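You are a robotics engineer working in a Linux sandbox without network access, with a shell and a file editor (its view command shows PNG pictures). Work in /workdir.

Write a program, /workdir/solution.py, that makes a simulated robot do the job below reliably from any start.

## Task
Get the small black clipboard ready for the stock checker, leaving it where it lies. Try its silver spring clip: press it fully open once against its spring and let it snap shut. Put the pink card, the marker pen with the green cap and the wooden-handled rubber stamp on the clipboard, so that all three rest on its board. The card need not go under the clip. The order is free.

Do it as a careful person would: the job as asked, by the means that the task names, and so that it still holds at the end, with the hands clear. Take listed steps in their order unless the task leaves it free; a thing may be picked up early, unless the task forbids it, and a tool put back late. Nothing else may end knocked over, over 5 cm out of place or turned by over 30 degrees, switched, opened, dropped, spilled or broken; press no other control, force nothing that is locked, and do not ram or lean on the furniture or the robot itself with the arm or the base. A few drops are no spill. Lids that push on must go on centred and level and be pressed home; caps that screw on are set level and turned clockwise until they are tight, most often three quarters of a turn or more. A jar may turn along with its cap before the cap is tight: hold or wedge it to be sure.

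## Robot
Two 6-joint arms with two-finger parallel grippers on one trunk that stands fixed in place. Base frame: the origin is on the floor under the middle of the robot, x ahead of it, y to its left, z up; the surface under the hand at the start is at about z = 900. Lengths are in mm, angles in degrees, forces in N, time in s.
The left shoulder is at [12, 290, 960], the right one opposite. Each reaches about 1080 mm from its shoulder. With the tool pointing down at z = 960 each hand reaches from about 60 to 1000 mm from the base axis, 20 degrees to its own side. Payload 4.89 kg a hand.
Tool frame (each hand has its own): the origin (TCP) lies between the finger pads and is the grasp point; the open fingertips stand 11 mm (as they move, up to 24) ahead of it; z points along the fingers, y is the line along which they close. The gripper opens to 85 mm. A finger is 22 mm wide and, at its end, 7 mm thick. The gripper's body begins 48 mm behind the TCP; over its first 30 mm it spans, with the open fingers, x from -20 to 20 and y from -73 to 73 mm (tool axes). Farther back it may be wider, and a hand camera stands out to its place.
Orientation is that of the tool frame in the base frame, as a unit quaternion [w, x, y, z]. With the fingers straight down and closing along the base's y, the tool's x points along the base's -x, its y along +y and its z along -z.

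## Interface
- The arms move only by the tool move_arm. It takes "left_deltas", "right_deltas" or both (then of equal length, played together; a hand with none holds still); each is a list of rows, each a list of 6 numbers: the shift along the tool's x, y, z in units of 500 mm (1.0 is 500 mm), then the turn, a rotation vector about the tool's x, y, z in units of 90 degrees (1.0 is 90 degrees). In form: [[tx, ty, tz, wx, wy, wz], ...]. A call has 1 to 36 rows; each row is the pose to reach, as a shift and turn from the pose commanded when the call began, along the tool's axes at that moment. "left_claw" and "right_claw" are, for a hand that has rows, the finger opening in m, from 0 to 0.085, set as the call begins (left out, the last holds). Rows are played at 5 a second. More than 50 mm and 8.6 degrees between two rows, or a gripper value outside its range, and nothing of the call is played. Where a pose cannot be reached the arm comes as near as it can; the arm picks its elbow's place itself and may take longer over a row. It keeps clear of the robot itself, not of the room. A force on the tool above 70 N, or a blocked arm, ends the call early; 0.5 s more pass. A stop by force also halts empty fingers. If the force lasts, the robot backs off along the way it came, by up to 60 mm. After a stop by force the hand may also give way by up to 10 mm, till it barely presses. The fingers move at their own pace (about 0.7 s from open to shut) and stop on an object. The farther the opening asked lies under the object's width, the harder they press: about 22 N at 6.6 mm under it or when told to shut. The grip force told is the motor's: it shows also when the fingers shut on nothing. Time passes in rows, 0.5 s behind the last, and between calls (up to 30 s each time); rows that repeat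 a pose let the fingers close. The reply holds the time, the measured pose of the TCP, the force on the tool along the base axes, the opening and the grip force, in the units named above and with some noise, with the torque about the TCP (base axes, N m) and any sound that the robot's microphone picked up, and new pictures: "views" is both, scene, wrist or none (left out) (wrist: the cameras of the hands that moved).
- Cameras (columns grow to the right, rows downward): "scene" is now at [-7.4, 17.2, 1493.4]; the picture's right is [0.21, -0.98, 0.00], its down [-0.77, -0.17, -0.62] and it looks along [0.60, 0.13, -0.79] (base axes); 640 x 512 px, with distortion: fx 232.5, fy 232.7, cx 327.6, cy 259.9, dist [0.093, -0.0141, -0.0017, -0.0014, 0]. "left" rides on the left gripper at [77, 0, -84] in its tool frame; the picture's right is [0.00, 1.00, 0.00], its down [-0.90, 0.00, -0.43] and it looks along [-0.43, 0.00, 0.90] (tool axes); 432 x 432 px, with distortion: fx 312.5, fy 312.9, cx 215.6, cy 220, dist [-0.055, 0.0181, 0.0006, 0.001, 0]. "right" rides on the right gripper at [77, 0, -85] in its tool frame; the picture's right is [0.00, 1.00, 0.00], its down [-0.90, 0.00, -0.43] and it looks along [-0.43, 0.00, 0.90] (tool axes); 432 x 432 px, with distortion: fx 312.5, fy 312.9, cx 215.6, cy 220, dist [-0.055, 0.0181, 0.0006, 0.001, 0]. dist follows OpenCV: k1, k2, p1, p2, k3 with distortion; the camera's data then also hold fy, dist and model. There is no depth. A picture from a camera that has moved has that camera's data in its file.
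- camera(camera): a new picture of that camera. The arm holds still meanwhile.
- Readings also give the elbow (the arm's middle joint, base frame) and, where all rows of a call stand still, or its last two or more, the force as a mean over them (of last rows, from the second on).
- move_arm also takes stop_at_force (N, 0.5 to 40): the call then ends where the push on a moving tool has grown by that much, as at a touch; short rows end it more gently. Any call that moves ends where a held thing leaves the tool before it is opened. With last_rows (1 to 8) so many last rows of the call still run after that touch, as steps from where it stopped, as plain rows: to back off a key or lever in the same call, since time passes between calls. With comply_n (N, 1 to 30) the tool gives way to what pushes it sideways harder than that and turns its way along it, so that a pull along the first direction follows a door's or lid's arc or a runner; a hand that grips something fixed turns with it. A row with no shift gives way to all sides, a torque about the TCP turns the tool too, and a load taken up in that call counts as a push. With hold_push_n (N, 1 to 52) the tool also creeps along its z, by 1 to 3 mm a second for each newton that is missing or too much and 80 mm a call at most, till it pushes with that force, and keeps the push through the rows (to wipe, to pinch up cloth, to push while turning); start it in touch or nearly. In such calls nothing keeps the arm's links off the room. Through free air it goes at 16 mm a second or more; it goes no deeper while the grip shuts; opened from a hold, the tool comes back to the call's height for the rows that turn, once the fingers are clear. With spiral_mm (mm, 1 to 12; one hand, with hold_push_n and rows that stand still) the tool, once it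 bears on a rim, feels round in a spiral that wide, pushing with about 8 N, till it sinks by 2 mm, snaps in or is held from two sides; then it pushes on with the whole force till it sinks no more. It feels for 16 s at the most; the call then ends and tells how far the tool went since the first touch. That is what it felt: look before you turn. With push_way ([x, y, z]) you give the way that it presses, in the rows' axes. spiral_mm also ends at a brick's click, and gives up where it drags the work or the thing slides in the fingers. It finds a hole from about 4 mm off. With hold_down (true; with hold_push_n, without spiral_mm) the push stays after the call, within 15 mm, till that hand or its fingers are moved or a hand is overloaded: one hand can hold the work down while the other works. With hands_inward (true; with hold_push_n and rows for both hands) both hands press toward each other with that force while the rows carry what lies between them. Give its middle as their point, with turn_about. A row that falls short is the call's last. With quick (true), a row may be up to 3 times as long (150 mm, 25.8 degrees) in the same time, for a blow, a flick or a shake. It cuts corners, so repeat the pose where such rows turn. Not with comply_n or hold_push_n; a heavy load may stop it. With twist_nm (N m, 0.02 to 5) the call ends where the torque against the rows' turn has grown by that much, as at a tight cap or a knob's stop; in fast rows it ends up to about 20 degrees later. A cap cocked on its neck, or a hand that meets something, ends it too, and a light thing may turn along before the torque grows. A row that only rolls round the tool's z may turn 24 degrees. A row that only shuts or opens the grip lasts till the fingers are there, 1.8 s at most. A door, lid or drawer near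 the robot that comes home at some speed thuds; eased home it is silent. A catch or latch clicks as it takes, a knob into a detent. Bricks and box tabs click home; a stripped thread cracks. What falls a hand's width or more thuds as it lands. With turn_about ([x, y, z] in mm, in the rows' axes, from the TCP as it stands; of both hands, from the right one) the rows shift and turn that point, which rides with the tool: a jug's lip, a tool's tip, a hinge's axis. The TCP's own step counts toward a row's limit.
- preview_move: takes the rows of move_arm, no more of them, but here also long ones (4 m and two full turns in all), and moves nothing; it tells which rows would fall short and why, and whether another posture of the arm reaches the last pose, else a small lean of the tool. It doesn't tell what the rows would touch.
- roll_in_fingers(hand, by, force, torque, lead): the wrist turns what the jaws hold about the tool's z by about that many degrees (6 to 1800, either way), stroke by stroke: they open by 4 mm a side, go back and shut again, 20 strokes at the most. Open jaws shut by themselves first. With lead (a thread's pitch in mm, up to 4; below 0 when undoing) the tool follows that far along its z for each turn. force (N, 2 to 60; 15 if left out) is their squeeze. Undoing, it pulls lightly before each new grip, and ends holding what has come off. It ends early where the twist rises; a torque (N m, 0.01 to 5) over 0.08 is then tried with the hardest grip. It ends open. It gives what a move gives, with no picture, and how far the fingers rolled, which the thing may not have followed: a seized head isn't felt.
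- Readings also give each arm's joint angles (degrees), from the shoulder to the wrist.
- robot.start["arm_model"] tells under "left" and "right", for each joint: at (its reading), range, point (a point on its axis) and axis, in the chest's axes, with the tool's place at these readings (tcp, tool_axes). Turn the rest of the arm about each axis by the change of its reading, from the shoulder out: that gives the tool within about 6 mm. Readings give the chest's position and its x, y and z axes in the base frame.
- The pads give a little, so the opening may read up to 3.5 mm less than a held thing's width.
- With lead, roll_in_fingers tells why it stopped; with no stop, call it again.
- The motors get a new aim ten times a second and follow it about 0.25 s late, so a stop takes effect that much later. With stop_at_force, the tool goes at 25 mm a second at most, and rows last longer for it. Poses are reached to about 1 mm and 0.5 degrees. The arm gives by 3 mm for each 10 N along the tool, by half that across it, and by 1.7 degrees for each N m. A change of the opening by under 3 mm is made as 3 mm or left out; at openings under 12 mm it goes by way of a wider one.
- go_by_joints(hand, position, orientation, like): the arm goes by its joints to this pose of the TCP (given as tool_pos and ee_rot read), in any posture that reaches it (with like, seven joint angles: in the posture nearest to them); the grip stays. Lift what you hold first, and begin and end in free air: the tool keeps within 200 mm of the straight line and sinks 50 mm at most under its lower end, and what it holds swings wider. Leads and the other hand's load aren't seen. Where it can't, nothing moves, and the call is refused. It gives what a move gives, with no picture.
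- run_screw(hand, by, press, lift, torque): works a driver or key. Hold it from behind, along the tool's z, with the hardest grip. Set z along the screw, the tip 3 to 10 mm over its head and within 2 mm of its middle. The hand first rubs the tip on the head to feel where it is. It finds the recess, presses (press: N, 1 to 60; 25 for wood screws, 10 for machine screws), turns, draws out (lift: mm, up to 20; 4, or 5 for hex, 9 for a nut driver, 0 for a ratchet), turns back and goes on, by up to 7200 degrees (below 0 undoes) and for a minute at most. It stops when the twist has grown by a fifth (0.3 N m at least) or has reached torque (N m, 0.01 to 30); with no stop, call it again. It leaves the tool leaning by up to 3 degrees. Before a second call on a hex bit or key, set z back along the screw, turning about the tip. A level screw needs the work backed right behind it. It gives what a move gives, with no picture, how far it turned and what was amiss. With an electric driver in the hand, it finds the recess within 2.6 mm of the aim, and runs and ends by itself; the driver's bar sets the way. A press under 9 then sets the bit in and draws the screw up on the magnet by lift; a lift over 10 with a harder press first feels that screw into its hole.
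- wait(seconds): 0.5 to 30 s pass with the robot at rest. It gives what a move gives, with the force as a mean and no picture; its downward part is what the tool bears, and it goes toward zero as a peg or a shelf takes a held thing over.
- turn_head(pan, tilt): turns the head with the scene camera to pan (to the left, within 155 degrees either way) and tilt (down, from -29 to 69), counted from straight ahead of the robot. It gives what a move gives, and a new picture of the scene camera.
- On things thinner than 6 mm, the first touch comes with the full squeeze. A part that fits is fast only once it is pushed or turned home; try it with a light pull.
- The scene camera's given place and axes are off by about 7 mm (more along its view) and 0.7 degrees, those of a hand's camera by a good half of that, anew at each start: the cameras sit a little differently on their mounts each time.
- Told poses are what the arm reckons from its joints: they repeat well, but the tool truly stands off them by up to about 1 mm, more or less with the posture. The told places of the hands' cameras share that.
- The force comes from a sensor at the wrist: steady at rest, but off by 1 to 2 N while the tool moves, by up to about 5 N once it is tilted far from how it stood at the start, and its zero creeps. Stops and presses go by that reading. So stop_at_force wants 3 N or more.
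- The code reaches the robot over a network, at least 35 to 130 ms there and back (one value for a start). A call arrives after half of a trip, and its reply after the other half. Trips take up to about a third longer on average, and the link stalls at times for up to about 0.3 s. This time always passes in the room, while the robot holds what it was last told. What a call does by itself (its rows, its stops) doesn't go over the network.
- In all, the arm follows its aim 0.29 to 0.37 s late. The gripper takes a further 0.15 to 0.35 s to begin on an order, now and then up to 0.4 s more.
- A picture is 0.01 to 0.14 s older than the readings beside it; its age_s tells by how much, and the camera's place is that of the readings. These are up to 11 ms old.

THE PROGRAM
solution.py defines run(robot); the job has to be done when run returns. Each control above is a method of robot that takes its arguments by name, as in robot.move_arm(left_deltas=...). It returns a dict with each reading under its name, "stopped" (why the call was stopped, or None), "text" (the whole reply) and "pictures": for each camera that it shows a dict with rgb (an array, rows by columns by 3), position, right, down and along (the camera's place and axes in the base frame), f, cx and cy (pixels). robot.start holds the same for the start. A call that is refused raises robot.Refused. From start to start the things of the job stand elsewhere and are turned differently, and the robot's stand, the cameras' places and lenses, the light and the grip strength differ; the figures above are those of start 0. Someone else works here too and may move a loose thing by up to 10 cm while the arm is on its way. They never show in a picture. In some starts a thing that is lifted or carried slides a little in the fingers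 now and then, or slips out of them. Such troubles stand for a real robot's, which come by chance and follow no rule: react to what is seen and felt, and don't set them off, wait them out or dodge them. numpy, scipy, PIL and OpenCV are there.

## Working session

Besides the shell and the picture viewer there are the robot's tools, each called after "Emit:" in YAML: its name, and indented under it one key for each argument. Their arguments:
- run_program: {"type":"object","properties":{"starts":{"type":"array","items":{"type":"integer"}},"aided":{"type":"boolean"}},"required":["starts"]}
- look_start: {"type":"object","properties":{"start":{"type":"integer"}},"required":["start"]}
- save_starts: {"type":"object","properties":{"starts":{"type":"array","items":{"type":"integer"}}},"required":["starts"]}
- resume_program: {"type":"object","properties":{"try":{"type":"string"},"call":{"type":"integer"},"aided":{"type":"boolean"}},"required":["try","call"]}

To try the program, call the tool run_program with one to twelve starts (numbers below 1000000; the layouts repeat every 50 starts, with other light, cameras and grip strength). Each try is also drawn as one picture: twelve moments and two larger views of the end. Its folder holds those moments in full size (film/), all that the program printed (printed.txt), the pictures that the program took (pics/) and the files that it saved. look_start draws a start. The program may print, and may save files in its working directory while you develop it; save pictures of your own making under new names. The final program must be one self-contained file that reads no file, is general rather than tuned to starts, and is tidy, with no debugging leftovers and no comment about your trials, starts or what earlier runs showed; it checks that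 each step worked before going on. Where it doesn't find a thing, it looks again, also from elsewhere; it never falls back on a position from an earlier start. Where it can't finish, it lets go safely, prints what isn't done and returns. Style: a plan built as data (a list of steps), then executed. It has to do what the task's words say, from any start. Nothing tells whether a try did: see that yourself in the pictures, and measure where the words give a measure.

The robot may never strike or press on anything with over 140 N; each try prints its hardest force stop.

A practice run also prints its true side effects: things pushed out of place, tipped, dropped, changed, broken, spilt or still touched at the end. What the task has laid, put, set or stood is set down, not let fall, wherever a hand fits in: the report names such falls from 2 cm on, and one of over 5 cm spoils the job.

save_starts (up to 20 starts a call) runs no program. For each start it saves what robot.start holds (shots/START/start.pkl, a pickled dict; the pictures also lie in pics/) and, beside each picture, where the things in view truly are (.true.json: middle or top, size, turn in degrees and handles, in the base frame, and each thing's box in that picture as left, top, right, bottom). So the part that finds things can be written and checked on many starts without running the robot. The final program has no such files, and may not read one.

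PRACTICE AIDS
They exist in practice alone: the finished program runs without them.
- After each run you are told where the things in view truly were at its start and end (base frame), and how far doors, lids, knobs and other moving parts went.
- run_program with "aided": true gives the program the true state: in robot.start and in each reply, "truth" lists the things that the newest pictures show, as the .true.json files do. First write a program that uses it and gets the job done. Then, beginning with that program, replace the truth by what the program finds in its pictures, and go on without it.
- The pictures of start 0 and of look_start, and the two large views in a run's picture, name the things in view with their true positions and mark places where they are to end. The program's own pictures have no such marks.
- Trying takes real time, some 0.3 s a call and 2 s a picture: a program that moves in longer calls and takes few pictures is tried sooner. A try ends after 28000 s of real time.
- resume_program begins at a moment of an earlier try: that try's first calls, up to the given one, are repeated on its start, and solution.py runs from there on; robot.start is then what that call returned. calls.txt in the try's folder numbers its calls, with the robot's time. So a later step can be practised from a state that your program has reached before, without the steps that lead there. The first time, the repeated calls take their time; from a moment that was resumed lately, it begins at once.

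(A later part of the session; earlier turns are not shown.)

Emit:
run_program:
  starts: [7,16,5,2]
  aided: true

```text
start 7: the program ran to its end; ended at 378 s after 192 calls; force stops 0; side effects: none; picture: runs/020_start7/film.png
truly, at the start (base frame, mm): small clipboard clip middle [859.0, -191.0, 920.0], turned to -0.0 degrees (shut 0.0, open 25.0); index card middle [496.0, -36.0, 901.0], turned -18.0 degrees; small clipboard middle [785.0, -175.0, 909.0], turned -102.0 degrees; marker pen middle [630.0, 327.0, 908.0], turned 0.0 degrees; rubber stamp middle [784.0, 387.0, 939.0], turned 131.0 degrees; marker cap middle [630.0, 272.0, 910.0], turned 0.0 degrees; sachet middle [564.0, 186.0, 908.0]; label roll middle [688.0, 110.0, 937.0], turned -80.0 degrees; sachet middle [594.0, 76.0, 908.0]; label roll middle [778.0, 55.0, 929.0], turned -20.0 degrees; white label roll middle [743.0, -319.0, 958.0], turned -90.0 degrees; white label roll middle [707.0, -403.0, 958.0], turned -90.0 degrees; low open carton middle [730.0, -362.0, 952.0], turned -107.0 degrees; label roll middle [765.0, -55.0, 929.0], turned -70.0 degrees; wad of clear bags middle [890.0, 53.0, 963.0]
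truly, at the end (base frame, mm): small clipboard clip middle [859.0, -191.0, 920.0], turned to -0.0 degrees (shut 0.0, open 25.0); index card middle [496.0, -36.0, 901.0], turned -18.0 degrees; small clipboard middle [785.0, -175.0, 909.0], turned -102.0 degrees; marker pen middle [771.0, -139.0, 920.0], turned -103.0 degrees; rubber stamp middle [809.0, -199.0, 951.0], turned 78.0 degrees; handwritten note middle [555.0, -565.0, 900.0], its own corners [[520.0, -491.0, 901.0], [492.0, -618.0, 900.0], [590.0, -639.0, 900.0], [617.0, -512.0, 900.0]], 100% lying open; white label roll middle [707.0, -403.0, 958.0], turned -90.0 degrees; marker cap middle [502.0, 800.0, 910.0], turned -90.0 degrees; low open carton middle [730.0, -362.0, 952.0], turned -107.0 degrees; sachet middle [559.0, 178.0, 904.0]; white label roll middle [743.0, -319.0, 958.0], turned -90.0 degrees; marker pen middle [557.0, 800.0, 908.0], turned -90.0 degrees
truly, parts that move: small clipboard clip turns from 0 (shut) to 25 (open) degrees: -0 at the start, -0 to -0 on the way, -0 at the end; tape gun pressure roller turns from 0 (shut) to 360 (open) degrees: -0 at the start, -0 to -0 on the way, -0 at the end
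bring the stamp over: TEST dropped
put the marker on the board: TEST dropped
Not done: the card is not on the board; the marker is not on the board; the stamp is not on the board; the clip has not been tried

start 16: the program ran to its end; ended at 372 s after 191 calls; force stops 0; side effects: none; picture: runs/020_start16/film.png
truly, at the start (base frame, mm): small clipboard clip middle [859.0, -291.0, 920.0], turned to -0.0 degrees (shut 0.0, open 25.0); index card middle [595.0, -227.0, 901.0], turned -96.0 degrees; small clipboard middle [785.0, -275.0, 909.0], turned -102.0 degrees; marker pen middle [630.0, 227.0, 908.0], turned 0.0 degrees; rubber stamp middle [828.0, 421.0, 939.0], turned 63.0 degrees; sachet middle [564.0, 86.0, 908.0]; marker cap middle [630.0, 172.0, 910.0], turned 0.0 degrees; label roll middle [688.0, 10.0, 937.0], turned -80.0 degrees; sachet middle [594.0, -24.0, 908.0]; white label roll middle [743.0, -419.0, 958.0], turned -90.0 degrees; label roll middle [765.0, -155.0, 929.0], turned -70.0 degrees; low open carton middle [730.0, -462.0, 952.0], turned -107.0 degrees; white label roll middle [707.0, -503.0, 958.0], turned -90.0 degrees; label roll middle [778.0, -45.0, 929.0], turned -20.0 degrees; wad of clear bags middle [890.0, -47.0, 963.0]
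truly, at the end (base frame, mm): small clipboard clip middle [859.0, -291.0, 920.0], turned to -0.0 degrees (shut 0.0, open 25.0); index card middle [595.0, -228.0, 901.0], turned -96.0 degrees; small clipboard middle [785.0, -275.0, 909.0], turned -102.0 degrees; marker pen middle [770.0, -242.0, 920.0], turned 77.0 degrees; rubber stamp middle [808.0, -301.0, 951.0], turned 77.0 degrees; marker cap middle [502.0, 700.0, 910.0], turned -90.0 degrees; handwritten note middle [555.0, -665.0, 900.0], its own corners [[519.0, -591.0, 901.0], [492.0, -718.0, 900.0], [590.0, -739.0, 900.0], [617.0, -612.0, 900.0]], 100% lying open; white label roll middle [707.0, -503.0, 958.0], turned -90.0 degrees; marker pen middle [557.0, 700.0, 908.0], turned -90.0 degrees; low open carton middle [730.0, -462.0, 952.0], turned -107.0 degrees; white label roll middle [743.0, -419.0, 958.0], turned -90.0 degrees
truly, parts that move: small clipboard clip turns from 0 (shut) to 25 (open) degrees: -0 at the start, -0 to -0 on the way, -0 at the end; tape gun pressure roller turns from 0 (shut) to 360 (open) degrees: -0 at the start, -0 to -0 on the way, -0 at the end; tape gun tape roll turns from 0 (shut) to 360 (open) degrees: 0.1 at the start, 0.1 to 0.1 on the way, 0.1 at the end; order box short right flap turns from 0 (shut) to 190 (open) degrees: 102 at the start, 102 to 102 on the way, 102 at the end
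bring the stamp over: TEST dropped
put the marker on the board: TEST dropped
Not done: the card is not on the board; the marker is not on the board; the stamp is not on the board; the clip has not been tried

start 5: the program ran to its end; ended at 468 s after 253 calls; force stops 0; side effects: none; picture: runs/020_start5/film.png
truly, at the start (base frame, mm): small clipboard clip middle [909.0, -191.0, 920.0], turned to -0.0 degrees (shut 0.0, open 25.0); index card middle [642.0, -119.0, 901.0], turned 113.0 degrees; small clipboard middle [835.0, -175.0, 909.0], turned -102.0 degrees; marker pen middle [680.0, 327.0, 908.0], turned 0.0 degrees; rubber stamp middle [739.0, 452.0, 939.0], turned -4.0 degrees; white label roll middle [793.0, -319.0, 958.0], turned -90.0 degrees; white label roll middle [757.0, -403.0, 958.0], turned -90.0 degrees; sachet middle [614.0, 186.0, 908.0]; low open carton middle [780.0, -362.0, 952.0], turned -107.0 degrees; marker cap middle [680.0, 272.0, 910.0], turned 0.0 degrees; label roll middle [815.0, -55.0, 929.0], turned -70.0 degrees; sachet middle [644.0, 76.0, 908.0]; label roll middle [738.0, 110.0, 937.0], turned -80.0 degrees; handwritten note middle [605.0, -565.0, 900.0], its own corners [[570.0, -491.0, 901.0], [542.0, -618.0, 900.0], [640.0, -639.0, 900.0], [667.0, -512.0, 900.0]], 100% lying open; label roll middle [828.0, 55.0, 929.0], turned -20.0 degrees
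truly, at the end (base frame, mm): small clipboard clip middle [909.0, -191.0, 920.0], turned to -0.0 degrees (shut 0.0, open 25.0); index card middle [642.0, -119.0, 901.0], turned 113.0 degrees; small clipboard middle [835.0, -175.0, 909.0], turned -102.0 degrees; marker pen middle [819.0, -139.0, 920.0], turned 79.0 degrees; rubber stamp middle [857.0, -201.0, 951.0], turned 78.0 degrees; handwritten note middle [605.0, -565.0, 900.0], its own corners [[570.0, -491.0, 901.0], [542.0, -618.0, 900.0], [640.0, -639.0, 900.0], [667.0, -512.0, 900.0]], 100% lying open; white label roll middle [757.0, -403.0, 958.0], turned -90.0 degrees; marker cap middle [552.0, 800.0, 910.0], turned -90.0 degrees; sachet middle [613.0, 186.0, 907.0]
truly, parts that move: small clipboard clip turns from 0 (shut) to 25 (open) degrees: -0 at the start, -0 to -0 on the way, -0 at the end; tape gun pressure roller turns from 0 (shut) to 360 (open) degrees: -0 at the start, -0 to -0 on the way, -0 at the end
bring the stamp over: TEST dropped
put the marker on the board: TEST dropped
put the marker on the board: the marker is not in its place on the board
put the stamp on the board: the stamp is not in its place on the board
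Not done: the card is not on the board; the marker is not on the board; the stamp is not on the board; the clip has not been tried

start 2: the program ran to its end; ended at 426 s after 225 calls; force stops 0; side effects: none; picture: runs/020_start2/film.png
truly, at the start (base frame, mm): small clipboard clip middle [859.0, -241.0, 920.0], turned to -0.0 degrees (shut 0.0, open 25.0); index card middle [492.0, -200.0, 901.0], turned 178.0 degrees; small clipboard middle [785.0, -225.0, 909.0], turned -102.0 degrees; marker pen middle [630.0, 277.0, 908.0], turned 0.0 degrees; rubber stamp middle [695.0, 278.0, 939.0], turned 171.0 degrees; white label roll middle [707.0, -453.0, 958.0], turned -90.0 degrees; white label roll middle [743.0, -369.0, 958.0], turned -90.0 degrees; low open carton middle [730.0, -412.0, 952.0], turned -107.0 degrees; sachet middle [564.0, 136.0, 908.0]; marker cap middle [630.0, 222.0, 910.0], turned 0.0 degrees; label roll middle [688.0, 60.0, 937.0], turned -80.0 degrees; sachet middle [594.0, 26.0, 908.0]; handwritten note middle [555.0, -615.0, 900.0], its own corners [[519.0, -541.0, 901.0], [492.0, -668.0, 900.0], [590.0, -689.0, 900.0], [617.0, -562.0, 900.0]], 100% lying open; label roll middle [765.0, -105.0, 929.0], turned -70.0 degrees; label roll middle [778.0, 5.0, 929.0], turned -20.0 degrees
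truly, at the end (base frame, mm): small clipboard clip middle [859.0, -241.0, 920.0], turned to -0.0 degrees (shut 0.0, open 25.0); index card middle [491.0, -201.0, 901.0], turned 178.0 degrees; small clipboard middle [785.0, -225.0, 909.0], turned -102.0 degrees; marker pen middle [770.0, -191.0, 920.0], turned 78.0 degrees; rubber stamp middle [809.0, -248.0, 951.0], turned 78.0 degrees; handwritten note middle [555.0, -615.0, 900.0], its own corners [[519.0, -541.0, 901.0], [492.0, -668.0, 900.0], [590.0, -689.0, 900.0], [617.0, -562.0, 900.0]], 100% lying open; white label roll middle [707.0, -453.0, 958.0], turned -90.0 degrees; marker cap middle [502.0, 750.0, 910.0], turned -90.0 degrees; marker pen middle [557.0, 750.0, 908.0], turned -90.0 degrees; low open carton middle [730.0, -412.0, 952.0], turned -107.0 degrees; white label roll middle [743.0, -369.0, 958.0], turned -90.0 degrees
truly, parts that move: small clipboard clip turns from 0 (shut) to 25 (open) degrees: -0 at the start, -0 to -0 on the way, -0 at the end; tape gun pressure roller turns from 0 (shut) to 360 (open) degrees: -0 at the start, -0 to -0 on the way, -0 at the end
bring the stamp over: TEST dropped
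put the marker on the board: TEST dropped
Not done: the card is not on the board; the marker is not on the board; the stamp is not on the board; the clip has not been tried
```

```bash
cd /workdir && for s in 7 16 5 2; do echo == $s; sed -n '/TEST/,$p' runs/020_start$s/log.txt | grep -v "free\|lane\|clipboard\|clutter\|confirm" | cut -c1-105; done
```

```text
== 7
## bring the stamp over: TEST dropped
   67 measure fallen stamp (590.5,239.0,900.0,-1.0) [0.56, 0.53] 
     75 grip 0 [616.4 239.3 927.5] 30.4 20.8
     80 grip 42 [493.1 313.8 968.3] 42.4 0.1
   86 measure stamp (503.6,313.9,900.0,86.2) [0.92, 0.91] err(-0.4,-0.1,0.0,0.2)
     94 grip 0 [504.8 313.4 963.7] 30.8 20.8
     98 grip 43 [ 548.1 -253.9  964. ] 42.4 0.0
   105 measure stamp (548.2,-252.9,900.0,45.5) [0.89, 0.8] err(0.2,0.1,0.0,-0.5)
105 202.3 put the marker on the board
   110 measure marker (632.1,320.0,900.0,94.0) [0.88, 0.83] err(-1.3,0.3,0.0,0.9)
     118 grip 0 [632.1 321.3 928.3] 16.8 20.9
     120 grip 42 [542.8 185.7 963. ] 41.6 0.0
## put the marker on the board: TEST dropped
   128 measure marker (594.4,144.7,900.0,51.2) [0.94, 0.93] err(0.9,-0.5,2.0,-0.4)
     136 grip 0 [622.8 180.3 927.1] 16.8 20.7
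     140 grip 29 [ 574.  -131.7  926.7] 28.4 0.0
   147 measure marker (543.8,-99.1,900.0,-47.0) [0.93, 0.89] err(1.9,-1.3,2.0,-1.3)
     157 grip 0 [ 571.3 -129.2  927.1] 16.8 20.6
     161 grip 29 [ 805.3 -147.7  939. ] 28.4 0.0
   167 measure marker (765.7,-138.5,912.0,-11.2) [0.86, 0.75] err(1.9,-0.8,3.0,-0.8)
167 330.5 put the stamp on the board
   171 measure stamp (548.5,-252.9,900.0,46.5) [0.88, 0.75] err(0.5,0.1,0.0,0.5)
     181 grip 0 [ 548.6 -252.5  964.2] 31.2 20.9
     185 grip 43 [ 809.7 -199.   976.5] 43.6 0.2
   191 measure stamp (810.1,-200.0,912.0,78.5) [0.89, 0.83] err(1.1,-1.0,0.0,0.5)
## Not done: the card is not on the board; the marker is not on the board; the stamp is not on the board;
end 192 378.2 cpu 8
== 16
## bring the stamp over: TEST dropped
   69 measure stamp (543.5,44.5,900.0,31.5) [0.75, 0.67] err(1.5,1.5,0.0,-0.5)
     77 grip 0 [542.6  44.7 964.6] 31.1 41.8
     81 grip 43 [ 543.2 -351.   963.1] 42.3 0.0
   88 measure stamp (543.1,-351.4,900.0,10.5) [0.92, 0.82] err(0.1,0.6,0.0,0.5)
88 160.8 put the marker on the board
   93 measure marker (629.8,221.7,900.0,90.5) [0.89, 0.86] err(-0.2,2.0,0.0,0.5)
     101 grip 0 [630.2 221.2 927.5] 16.8 41.5
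     103 grip 42 [547.5 121.4 963.5] 42.3 0.0
## put the marker on the board: TEST dropped
   109 measure marker (526.7,130.8,900.0,50.5) [0.92, 0.88] err(1.4,1.4,3.0,0.3)
     117 grip 0 [527.2 131.2 927.2] 16.4 41.4
     121 grip 28 [ 542.4 -196.5  929.1] 28.7 0.1
   128 measure marker (541.7,-196.2,900.0,-51.5) [0.89, 0.91] err(0.1,-1.1,2.0,1.6)
     136 grip 0 [ 531.3 -183.   927.3] 17.5 41.5
     140 grip 29 [ 479.5 -243.9  927. ] 28.7 0.0
   146 measure marker (495.4,-240.3,900.0,22.0) [0.95, 0.89] err(1.2,-0.6,4.0,0.6)
     156 grip 0 [ 532.3 -224.8  928.1] 16.4 41.6
     160 grip 28 [ 803.6 -247.1  940.9] 27.6 0.0
   166 measure marker (764.2,-241.5,912.0,-12.0) [0.91, 0.77] err(1.3,-1.1,3.0,0.8)
166 324.6 put the stamp on the board
   170 measure stamp (543.5,-351.7,900.0,10.2) [0.91, 0.83] err(0.5,0.3,0.0,0.2)
     180 grip 0 [ 544.6 -351.   964.5] 31.1 41.6
     184 grip 43 [ 808.1 -299.5  977. ] 42.7 0.0
   190 measure stamp (807.9,-301.8,912.0,78.2) [0.89, 0.81] err(-0.1,-0.8,0.0,1.2)
## Not done: the card is not on the board; the marker is not on the board; the stamp is not on the board;
end 191 371.8 cpu 8
== 5
## bring the stamp over: TEST dropped
   69 measure fallen stamp None [0.46, 0.32] 
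   73 measure fallen stamp None [0.44, 0.29] 
   77 measure stamp (604.5,130.5,900.0,7.5) [0.81, 0.71] err(1.5,-0.5,0.0,-2.5)
     85 grip 0 [603.9 131.7 964.1] 31.3 22.6
     89 grip 43 [ 594.6 -250.2  963.1] 43.5 0.1
   96 measure stamp (594.9,-248.2,900.0,-10.0) [0.84, 0.69] err(-0.1,1.8,0.0,0.0)
96 171.1 put the marker on the board
   101 measure marker (680.2,320.6,900.0,90.0) [0.87, 0.83] err(0.2,0.9,0.0,0.0)
     109 grip 0 [681.1 322.2 927.3] 16.7 23.1
     111 grip 42 [598.5  76.3 962.3] 41.6 0.1
## put the marker on the board: TEST dropped
   117 measure marker (602.8,52.2,900.0,2.2) [0.87, 0.83] err(3.1,-0.4,2.0,-0.9)
     125 grip 0 [559.1  50.1 927.5] 17.3 22.8
     129 grip 29 [560.5 -63.4 927. ] 29.2 0.0
   136 measure marker (588.6,-92.1,900.0,-43.8) [0.91, 0.91] err(-0.2,0.9,1.0,-0.2)
     145 grip 0 [559.6 -63.9 927.1] 15.7 22.4
     149 grip 28 [601.6 -26.3 926.9] 27.5 0.1
   156 measure marker (634.7,-51.5,900.0,-39.0) [0.9, 0.93] err(0.4,-0.0,1.0,-0.7)
     166 grip 0 [665.5 -77.2 927.4] 16.7 23.1
     170 grip 29 [ 852.6 -145.8  937.8] 28.4 0.0
   176 measure marker (814.3,-131.7,912.0,-11.2) [0.86, 0.77] err(0.5,-0.0,3.0,-0.8)
## put the marker on the board: the marker is not in its place on the board
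   181 measure marker (814.4,-131.5,912.0,-11.2) [0.87, 0.74] err(0.6,0.1,3.0,-0.8)
     191 grip 0 [ 853.9 -140.5  939.9] 16.7 22.7
     195 grip 29 [ 851.7 -145.7  939.7] 28.4 0.1
   201 measure marker (812.6,-136.7,912.0,-11.0) [0.87, 0.76] err(0.8,1.0,3.0,-0.5)
201 378.4 put the stamp on the board
   205 measure stamp (594.7,-248.2,900.0,-10.2) [0.83, 0.68] err(-0.3,1.8,0.0,-0.2)
     215 grip 0 [ 595.9 -248.9  964.3] 31.3 22.7
     219 grip 43 [ 857.4 -199.   976.4] 43.5 0.0
   225 measure stamp (861.4,-198.8,912.0,82.5) [0.84, 0.81] err(-0.6,1.2,0.0,-0.5)
## put the stamp on the board: the stamp is not in its place on the board
   232 measure stamp (861.2,-198.7,912.0,82.2) [0.84, 0.82] err(-0.8,1.3,0.0,-0.8)
     242 grip 0 [ 860.3 -197.   975.2] 31.3 23.1
     246 grip 43 [ 857.7 -197.8  975.4] 43.5 0.0
   252 measure stamp (857.1,-199.2,912.0,77.8) [0.84, 0.81] err(0.1,1.8,0.0,-0.2)
## Not done: the card is not on the board; the marker is not on the board; the stamp is not on the board;
end 253 468.2 cpu 11
== 2
## bring the stamp over: TEST dropped
   70 measure fallen stamp None [0.44, 0.35] 
   74 measure fallen stamp None [0.41, 0.24] 
   78 measure stamp (545.9,-12.9,900.0,-32.5) [0.8, 0.82] err(1.9,-0.9,0.0,0.5)
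     87 grip 0 [545.4 -12.5 964.3] 30.8 27.7
     91 grip 43 [ 546.6 -301.4  963.1] 43.1 0.1
   98 measure stamp (546.7,-300.0,900.0,-44.0) [0.92, 0.74] err(0.7,-1.0,0.0,0.0)
98 177.2 put the marker on the board
   103 measure marker (631.0,269.9,900.0,90.0) [0.9, 0.87] err(1.0,0.2,0.0,0.0)
     111 grip 0 [630.8 270.9 927.1] 16.7 28.2
     113 grip 42 [552.   98.2 962.9] 41.6 0.1
## put the marker on the board: TEST dropped
   119 measure marker (563.0,85.4,900.0,25.2) [0.94, 0.87] err(1.5,-0.2,3.0,-1.8)
     127 grip 0 [524.   67.1 927.6] 20.3 27.8
     131 grip 32 [ 515.9 -113.   927.2] 31.9 0.0
   138 measure marker (545.5,-145.5,900.0,-48.0) [0.95, 0.9] err(0.4,-2.8,3.0,-0.8)
     147 grip 0 [ 518.4 -112.6  926.9] 20.3 27.5
     151 grip 32 [ 474.6 -150.3  928.3] 31.9 0.2
   180 measure marker (500.9,-184.6,900.0,-53.2) [0.94, 0.88] err(0.4,-2.3,0.0,-1.6)
     190 grip 0 [ 524.9 -216.6  927.3] 16.7 27.7
     194 grip 29 [ 804.  -197.8  936.9] 28.3 0.1
   200 measure marker (763.5,-191.2,912.0,-11.5) [0.88, 0.71] err(0.6,-1.6,3.0,-1.0)
200 377.0 put the stamp on the board
   204 measure stamp (546.6,-300.1,900.0,-43.8) [0.92, 0.79] err(0.6,-1.1,0.0,0.2)
     214 grip 0 [ 547.6 -300.4  964.1] 31.2 27.6
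     218 grip 43 [ 809.1 -249.8  976.1] 43.1 0.1
   224 measure stamp (809.0,-249.2,912.0,78.2) [0.88, 0.81] err(-0.0,-1.2,0.0,0.2)
## Not done: the card is not on the board; the marker is not on the board; the stamp is not on the board;
end 225 426.2 cpu 9
```

```bash
cd /workdir && python3 - <<'E'
import glob,cv2,re,numpy as np
def near(s,n,k=0):
    fs=[f for f in sorted(glob.glob(f'runs/020_start{s}/pics/*t.png'))]
    return fs
def after(s,pat,idx):
    pass
ims=[]
def pic(s,call):
    # the picture taken at or just before the given program call
    calls=[l.split() for l in open(f'runs/020_start{s}/calls.txt') if l[0].isdigit()]
    n=sum(1 for c in calls if int(c[0])<=call and c[3] in('camera',))
    fs=[f for f in sorted(glob.glob(f'runs/020_start{s}/pics/*t.png'))][2:]
    im=cv2.imread(fs[n-1]); cv2.putText(im,f'{s}:{call}',(5,20),0,.6,(255,255,255),2); return im
L=[pic(7,65),pic(7,67),pic(7,74),pic(7,126),pic(16,67),pic(16,107),pic(5,75),pic(5,115),pic(2,76),pic(2,117),pic(2,136),pic(2,153)]
cv2.imwrite('view/a.png',cv2.resize(np.vstack([np.hstack(L[i:i+4]) for i in (0,4,8)]),None,fx=.85,fy=.85,interpolation=cv2.INTER_AREA))
E
for s in 16 5 2; do grep -h "clutter\|free" runs/020_start$s/log.txt | tr -s ' \n' ' ' | cut -c1-900; echo; done
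```

```text
 free [ 542.8 -351.4 900. ] [ 542.8 -351.4 900. ] free [ 542.8 -351.4 900. ] [ 542.8 -351.4 900. ] clutter 0 0.0 clutter 20 0.0 clutter -20 0.0 clutter 45 0.0 clutter -45 0.0 free [ 541.4 -196.4 900. ] [ 541.4 -196.4 900. ] clutter 0 0.5 clutter 20 0.5 clutter -20 0.5 clutter 45 0.37 clutter -45 0.5 free [ 541.4 -196.4 900. ] [ 541.4 -196.4 900. ] clutter 40 0.59 clutter 0 0.31 clutter 20 0.5 clutter -20 0.03 clutter 45 0.64 clutter -45 0.0 free [ 541.4 -196.4 900. ] [ 497.4 -236.4 900. ] 

 free [ 593.9 -249.9 900. ] [ 593.9 -249.9 900. ] free [ 593.9 -249.9 900. ] [ 593.9 -249.9 900. ] clutter 0 0.0 clutter 20 0.0 clutter -20 0.0 clutter 45 0.0 clutter -45 0.0 free [592.5 -94.9 900. ] [592.5 -94.9 900. ] clutter 0 0.42 clutter 20 0.68 clutter -20 0.13 clutter 45 0.6 clutter -45 0.02 free [592.5 -94.9 900. ] [592.5 -94.9 900. ] clutter 40 0.58 clutter 0 0.43 clutter 20 0.5 clutter -20 0.11 clutter 45 0.63 clutter -45 0.0 free [592.5 -94.9 900. ] [636.5 -54.9 900. ] clutter 40 0.85 

 free [ 546.3 -301.9 900. ] [ 546.3 -301.9 900. ] free [ 546.3 -301.9 900. ] [ 546.3 -301.9 900. ] clutter 0 0.0 clutter 20 0.0 clutter -20 0.0 clutter 45 0.0 clutter -45 0.0 free [ 545. -146.9 900. ] [ 545. -146.9 900. ] clutter 0 0.69 clutter 20 0.68 clutter -20 0.46 clutter 45 0.77 clutter -45 0.15 free [ 545. -146.9 900. ] [ 545. -146.9 900. ] clutter 40 0.39 clutter 0 0.31 clutter 20 0.49 clutter -20 0.09 clutter 45 0.33 clutter -45 0.0 free [ 545. -146.9 900. ] [ 501. -186.9 900. ] 
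```

View /workdir/view/a.png

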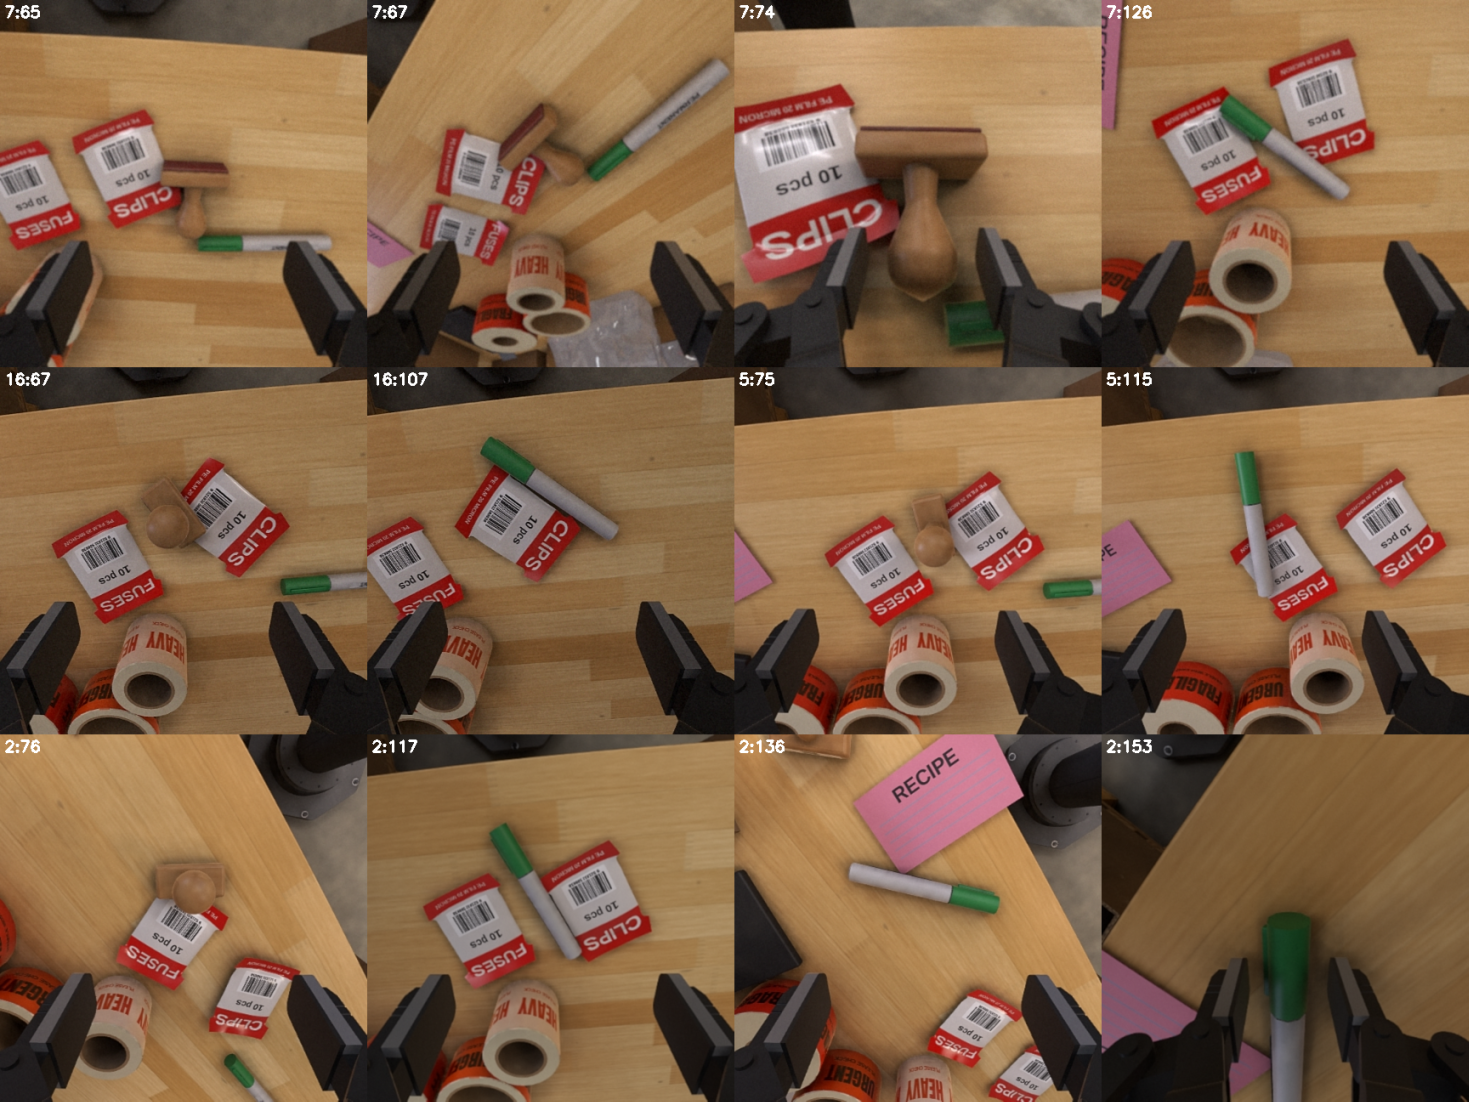

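```bash
cd /workdir && ls && cat dev/build.sh && wc -l src/*.py dev/*.py && cat src/a_geometry.py
```

```text
dev
pics
runs
shots
solution.py
src
start0
view
cd /workdir; cat src/a_geometry.py src/b_vision.py src/c_arm.py src/d_job.py > solution.py; [ "$1" = final ] || cat dev/tail.py >> solution.py; python3 -m py_compile solution.py; rm -rf __pycache__
   95 src/a_geometry.py
  237 src/b_vision.py
  163 src/c_arm.py
  646 src/d_job.py
   85 dev/base.py
   24 dev/c1.py
   32 dev/c2.py
    8 dev/data.py
   15 dev/dev_list.py
   15 dev/dev_sheet.py
   18 dev/drop.py
   28 dev/ex1.py
   35 dev/ex2.py
   47 dev/ex3.py
   44 dev/ex4.py
   18 dev/ex5.py
   46 dev/ex6.py
   25 dev/fitstamp.py
    6 dev/last.py
   17 dev/lay.py
   40 dev/m1.py
   10 dev/mont.py
    6 dev/pics.py
   10 dev/rv.py
   31 dev/t1.py
   80 dev/tail.py
 1781 total
"""Get the clipboard ready: try its clip, then lay the card, the marker and the stamp on its board.

Lengths are in mm, angles in degrees and forces in N, all in the robot's base frame.
The job is the list PLAN at the end of this file; run() works through it.
"""
from contextlib import suppress
from dataclasses import dataclass, replace
from itertools import product

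import cv2
import numpy as np
from scipy.optimize import least_squares
from scipy.spatial.transform import Rotation

BENCH = 900.0                   # height of the bench top
BOARD_TOP = BENCH + 12.0        # height of the clipboard's board
X, Y, Z = np.eye(3)


class Trouble(Exception):
    """A step did not go as it should; it may be tried again after a new look."""


class OutOfSight(Trouble):
    """A hand cannot bring its camera to bear on a point."""


# ---------------------------------------------------------------- geometry

def turn(axis, degrees):
    return Rotation.from_rotvec(np.asarray(axis, float) * np.radians(degrees)).as_matrix()


def wrap(degrees, period=360):
    return (degrees + period / 2) % period - period / 2


def heading(degrees):
    return turn(Z, degrees) @ X


def bearing(vector):
    return np.degrees(np.arctan2(vector[1], vector[0]))


def at_height(point, z):
    return np.array([point[0], point[1], z], float)


def apart(a, b):
    """Level distance between two points."""
    return np.hypot(a[0] - b[0], a[1] - b[1])


def attitude(yaw, lean=0, roll=0):
    """Tool axes: fingers down, leaned towards the bearing yaw, then rolled about themselves."""
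    return turn(Z, yaw) @ turn(Y, 180 - lean) @ turn(Z, roll)


def fingertip(gap):
    """How far the fingertips stand ahead of the TCP at this opening."""
    return np.sqrt(57.5 ** 2 - (gap / 2 - 5.6) ** 2) - 33.2


@dataclass(frozen=True)
class Spot:
    """Where a thing rests: the middle of its footprint and the bearing of its long side."""
    x: float
    y: float
    z: float
    yaw: float = 0.0

    @property
    def middle(self):
        return np.array([self.x, self.y, self.z])

    def place(self, points):
        return np.asarray(points, float) @ turn(Z, self.yaw).T + self.middle

    def local(self, points):
        return (np.asarray(points, float) - self.middle) @ turn(Z, self.yaw)

    def moved(self, along=0, across=0, up=0, yaw=0):
        return Spot(*self.place([along, across, up]), self.yaw + yaw)


def box(xs, ys, zs):
    return np.array(list(product(xs, ys, zs)), float)


def lathe(profile):
    """Points on a body turned about z, from its (radius, height) profile."""
    return np.array([radius * heading(a) + height * Z for radius, height in profile for a in range(0, 360, 20)])
```

```bash
cd /workdir && cat src/b_vision.py
```

```text
# ---------------------------------------------------------------- the things

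@dataclass(frozen=True, eq=False)
class Thing:
    """A thing as convex parts, each with the colour layer that it shows in."""
    name: str
    parts: tuple
    period: int                 # the turn after which it looks the same
    blob: tuple                 # a point of the first part, and the radius of one colour around it


def marker_part(radius, start, end):
    return lathe([(radius, start), (radius, end)]) @ turn(Y, 90).T + 8.7 * Z


CARD_LENGTH, CARD_WIDTH, CARD_THICKNESS = 127.0, 76.0, 2.0
KNOB_HEIGHT, KNOB_WIDTH, MARKER_WIDTH = 61.0, 31.0, 16.5
JAW_EDGE = 48.0                 # from the board's middle to the clip's jaw
STAMP_PARTS = (np.vstack([box((-30.3, 30.3), (-13.8, 13.8), (3, 15.5)), box((-27, 27), (-10.5, 10.5), (0, 19.3))]),
               lathe([(7.5, 19), (8.5, 35)]),
               lathe([(8.5, 35), (12, 45.5), (14.5, 54), (15.7, 61), (12.3, 68), (5.5, 73), (0, 76)]))

CARD = Thing("card", (("pink", box((-63.5, 63.5), (-38, 38), (0, 2))),), 180, (2 * Z, 35))
MARKER = Thing("marker", (("green", marker_part(9, -70, -25)), ("white", marker_part(8.3, -25, 70))),
               360, (-47.5 * X + 9 * Z, 9))
STAMP = Thing("stamp", tuple(("stamp", part) for part in STAMP_PARTS), 180, (15 * Z, 18))
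FALLEN_STAMP = Thing("fallen stamp", tuple(("stamp", part[:, [2, 0, 1]] + [-38, 0, 14.5]) for part in STAMP_PARTS),
                     360, (-27 * X + 20 * Z, 16))
CLIPBOARD = Thing("clipboard", (("board", box((-99.5, 99.5), (-54.5, 54.5), (2, 11))),
                                ("board", np.vstack([box([78], (-20, 20), [23]), box([99], (-20, 20), [31])]))),
                  360, (12 * Z, 50))


# ---------------------------------------------------------------- seeing

def ramp(values, zero, one):
    return np.clip((values - zero) / (one - zero), 0, 1)


class Palette:
    """Tells materials apart in one camera's pictures, by their colour against the bench's wood."""

    def __init__(self):
        self.share, self.hue, self.light = -1.0, None, None

    def against_wood(self, rgb):
        """Brightness and two hues of each pixel, less the wood's as the picture with the most wood showed them."""
        smooth = cv2.GaussianBlur(rgb.astype(np.float32), (0, 0), 1.0) + 4
        red, green, blue = np.moveaxis(np.log(smooth), 2, 0)
        light, yellow, glaring = np.log(smooth.mean(axis=2)), green - blue, smooth[..., 0] > 250
        ruddy = red - green - 0.5 * yellow

        def matching(hue):
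            return (np.abs(yellow - hue[0]) < 0.08) & (np.abs(ruddy - hue[1]) < 0.02)

        wood = (yellow > 0.17) & (yellow < 0.8) & (np.abs(ruddy) < 0.2)
        wood = wood if wood.any() else ~wood
        wood &= light >= np.percentile(light[wood], 70)
        hue = np.median(yellow[wood]), np.median(ruddy[wood])
        share = np.mean(matching(hue) & ~glaring)
        if share > self.share:
            self.share, self.hue, self.light = share, hue, np.median(light[wood])
        wood = matching(self.hue) | glaring & (yellow > 0.17)
        level = np.percentile(light[wood], 80) if wood.mean() > 0.1 else self.light
        ruddy = ruddy - self.hue[1]
        return light - level, yellow - self.hue[0], np.where(glaring, np.maximum(ruddy, 0), ruddy)

    def layers(self, rgb):
        """How much each pixel looks like each material, from 0 to 1."""
        light, yellow, ruddy = self.against_wood(rgb)
        woody = ramp(yellow, -0.26, -0.14) * ramp(yellow, 0.34, 0.24)
        grey = ramp(yellow, -0.1, -0.28) * ramp(np.abs(ruddy - 0.03), 0.25, 0.15)
        white = grey * ramp(light, -1.0, -0.55)
        pink = ramp(ruddy, 0.1, 0.3) * ramp(yellow, -0.18, -0.42)
        green = ramp(ruddy, -0.15, -0.65)
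        dark = ramp(light, -0.45, -0.85) * ramp(yellow, -0.02, -0.25) * ramp(np.abs(ruddy), 0.35, 0.2)
        brown = woody * ramp(ruddy, 0.025, 0.085) * ramp(ruddy, 0.3, 0.2) * ramp(light, -1.6, -1.2)
        return {"light": light, "grey": grey, "white": white, "dark": dark, "pink": pink, "green": green,
                "bench": woody * ramp(ruddy, 0.08, 0.04) * ramp(ruddy, -0.2, -0.12) * ramp(light, -1.2, -0.9),
                "stamp": np.maximum(brown, 0.4 * white),                                # it has a white label
                "board": np.maximum(dark, 0.5 * np.max([pink, green, grey, brown], axis=0))}    # it may be loaded


def gripper_parts(gap):
    """Rough convex parts of the gripper in tool axes."""
    half, tip = gap / 2, fingertip(gap)
    finger = box((-13, 13), (half - 2, half + 13), (tip - 40, tip + 2))
    links = np.vstack([box((-16, 16), (half - 2, half + 34), [tip - 36]), box((-22, 22), (8, 75), [-56])])
    palm = box((-24, 24), (-40, 40), (-56, -47))
    return [finger, links, finger * [1, -1, 1], links * [1, -1, 1], palm]


class Camera:
    """The geometry of one picture; mount is the camera's shift and turn from its told place."""

    def __init__(self, shot, mount=np.zeros(6)):
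        told = np.column_stack([shot["right"], shot["down"], shot["along"]])
        self.origin = np.asarray(shot["position"]) + told @ mount[:3]
        self.axes = told @ Rotation.from_rotvec(mount[3:], degrees=True).as_matrix()
        self.focal = np.array([shot["f"], shot.get("fy", shot["f"])])
        self.centre = np.array([shot["cx"], shot["cy"]])
        self.distortion = shot.get("dist", np.zeros(5))

    def project(self, points):
        local = (points - self.origin) @ self.axes
        depth = np.maximum(local[..., 2], 1.0)
        x, y = np.clip(local[..., 0] / depth, -1.7, 1.7), np.clip(local[..., 1] / depth, -1.7, 1.7)
        k1, k2, p1, p2, k3 = self.distortion
        r2 = np.minimum(x * x + y * y, 3.0)
        gain = 1 + r2 * (k1 + r2 * (k2 + r2 * k3))
        return self.centre + self.focal * np.stack([x * gain + 2 * p1 * x * y + p2 * (r2 + 2 * x * x),
                                                    y * gain + 2 * p2 * x * y + p1 * (r2 + 2 * y * y)], axis=-1)


def paint(canvas, pixels, value):
    hull = cv2.convexHull(np.round(pixels * 16).astype(np.int32))
    cv2.fillConvexPoly(canvas, hull, value, cv2.LINE_AA, 4)


class View(Camera):
    """One picture, with the means to find things in it."""

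    def __init__(self, shot, palette, mount=np.zeros(6), hidden=()):
        super().__init__(shot, mount)
        self.shot = shot
        self.layers = palette.layers(shot["rgb"])
        seen = np.full(shot["rgb"].shape[:2], 255, np.uint8)
        for part in hidden:
            paint(seen, self.project(part), 0)
        self.layers["seen"] = (seen == 255).astype(np.float32)

    def sample(self, layer, points):
        """A layer's values at a grid of points; zero where they are out of sight."""
        image = (self.layers[layer] * self.layers["seen"]).astype(np.float32)
        return cv2.remap(image, self.project(points).astype(np.float32), None, cv2.INTER_LINEAR)

    def outline(self, thing, spot, margin=0):
        """The window that the thing would fill, and the share of each pixel in each of its layers."""
        parts = [(layer, self.project(spot.place(points))) for layer, points in thing.parts]
        pixels = np.vstack([part for _, part in parts])
        size = self.layers["seen"].shape[::-1]
        low = np.clip(pixels.min(axis=0) - margin - 2, 0, np.subtract(size, 1)).astype(int)
        high = np.clip(pixels.max(axis=0) + margin + 3, low + 1, size).astype(int)
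        shares = {layer: np.zeros((high - low)[::-1], np.uint8) for layer, _ in parts}
        for (layer, part), (name, share) in product(parts, shares.items()):
            paint(share, part - low, 255 if name == layer else 0)
        window = np.s_[low[1]:high[1], low[0]:high[0]]
        return window, {name: share * self.layers["seen"][window] / 255 for name, share in shares.items()}

    def support(self, thing, spot):
        """Pixels that speak for the thing being there, less those that speak against it."""
        window, shares = self.outline(thing, spot)
        return sum(np.sum(share * (2 * self.layers[name][window] - 1)) for name, share in shares.items())

    def likeness(self, thing, spot):
        """From 0 to 1: how well the thing's colours fill its outline and stop at it."""
        points = spot.place(np.vstack([points for _, points in thing.parts]))
        if np.mean(self.sample("seen", points[None])) < 0.45:
            return 0.0
        rim = int(np.clip(7 * self.focal[0] / np.linalg.norm(spot.middle - self.origin), 2, 12))
        window, shares = self.outline(thing, spot, 2 * rim)
        whole = (sum(shares.values()) > 0.3).astype(np.uint8)
        around = cv2.dilate(whole, np.ones((2 * rim + 3,) * 2, np.uint8)) - cv2.dilate(whole, np.ones((3, 3), np.uint8))

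        def mean(name, weights):
            return float(np.sum(self.layers[name][window] * weights) / (np.sum(weights) + 1e-6))

        around = around * self.layers["seen"][window]
        if thing is CLIPBOARD:
            signs = (1.4 * (mean("dark", whole) + mean("pink", whole)), 2.5 * mean("bench", around),
                     self.clip_likeness(spot))
            return min(signs) - mean("dark", around) - mean("bench", whole)
        return min(mean(name, share) for name, share in shares.items()) - mean(thing.parts[0][0], around)

    def clip_likeness(self, board):
        """How far the clip's place, where nothing hides it, is grey and brighter than the board beside it."""
        clip = board.place(box(range(54, 75, 4), range(-25, 26, 5), [18]))[None]
        beside = board.place(box(range(60, 91, 5), (-46, -42, 42, 46), [12]))[None]
        grey = self.sample("grey", clip)
        contrast = ramp(self.sample("light", clip) - np.percentile(self.sample("light", beside), 30), 0.2, 0.8)
        return float(np.sum(contrast * grey) / max(np.sum(grey), 0.3 * grey.size))

    def blobs(self, thing, level, around, radius, count):
        """Points near `around` where a patch of the thing's main colour stands out."""
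        anchor, size = thing.blob
        step = max(size / 5, 2.5)
        points = grid(around, radius + 2 * size, step, level + anchor[2])
        layer = thing.parts[0][0]
        colour = self.sample("dark" if layer == "board" else layer, points)
        strength = (cv2.GaussianBlur(colour, (0, 0), 0.6 * size / step)
                    - cv2.GaussianBlur(colour, (0, 0), 1.8 * size / step))
        peaks = (strength == cv2.dilate(strength, np.ones((11, 11), np.uint8))) & (strength > 0.1)
        peaks &= np.linalg.norm(points[..., :2] - around[:2], axis=-1) < radius + np.hypot(*anchor[:2])
        return points[peaks][np.argsort(-strength[peaks])][:count]

    def find(self, thing, level, around, radius, count=4):
        """(likeness, spot) of what may be the thing resting at this level, the best first."""
        found = []
        for point in self.blobs(thing, level, around, radius, count):
            guesses = [Spot(*point, yaw).moved(*-thing.blob[0]) for yaw in range(0, thing.period, 12)]
            spot = fit([self], thing, max(guesses, key=lambda guess: self.support(thing, guess)))
            if thing is CLIPBOARD:
                spot = fit([self], thing, max(spot, spot.moved(yaw=180), key=self.clip_likeness))
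            found.append((self.likeness(thing, spot), spot))
        return sorted(found, key=lambda entry: -entry[0])


def grid(around, radius, step, z):
    """Level square of points: x grows with the row, y with the column."""
    span = np.arange(-radius, radius + step, step)
    xs, ys = np.meshgrid(around[0] + span, around[1] + span, indexing="ij")
    return np.stack([xs, ys, np.full_like(xs, z)], axis=-1)


def fit(views, thing, spot, free_height=False):
    """Shift and turn the thing, in ever finer steps, until its outline suits the views best."""
    def support(candidate):
        return sum(view.support(thing, candidate) for view in views)

    ways = [(1, 0, 0, 0), (0, 1, 0, 0), (0, 0, 0, 1), (0, 0.8, 0, 1), (0, -0.8, 0, 1)]
    if free_height:
        sight = spot.local(np.mean([view.origin for view in views], axis=0))
        ways.append((*sight / sight[2], 0))
    best = support(spot)
    for step in (8, 4, 2, 1, 0.5, 0.25):
        for _ in range(12):
            before = best
            for way, sign in product(ways, (step, -step)):
                candidate = spot.moved(*np.multiply(way, sign))
                value = support(candidate)
                if value > best:
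                    best, spot = value, candidate
            if best == before:
                break
    return replace(spot, yaw=wrap(spot.yaw, thing.period))
```

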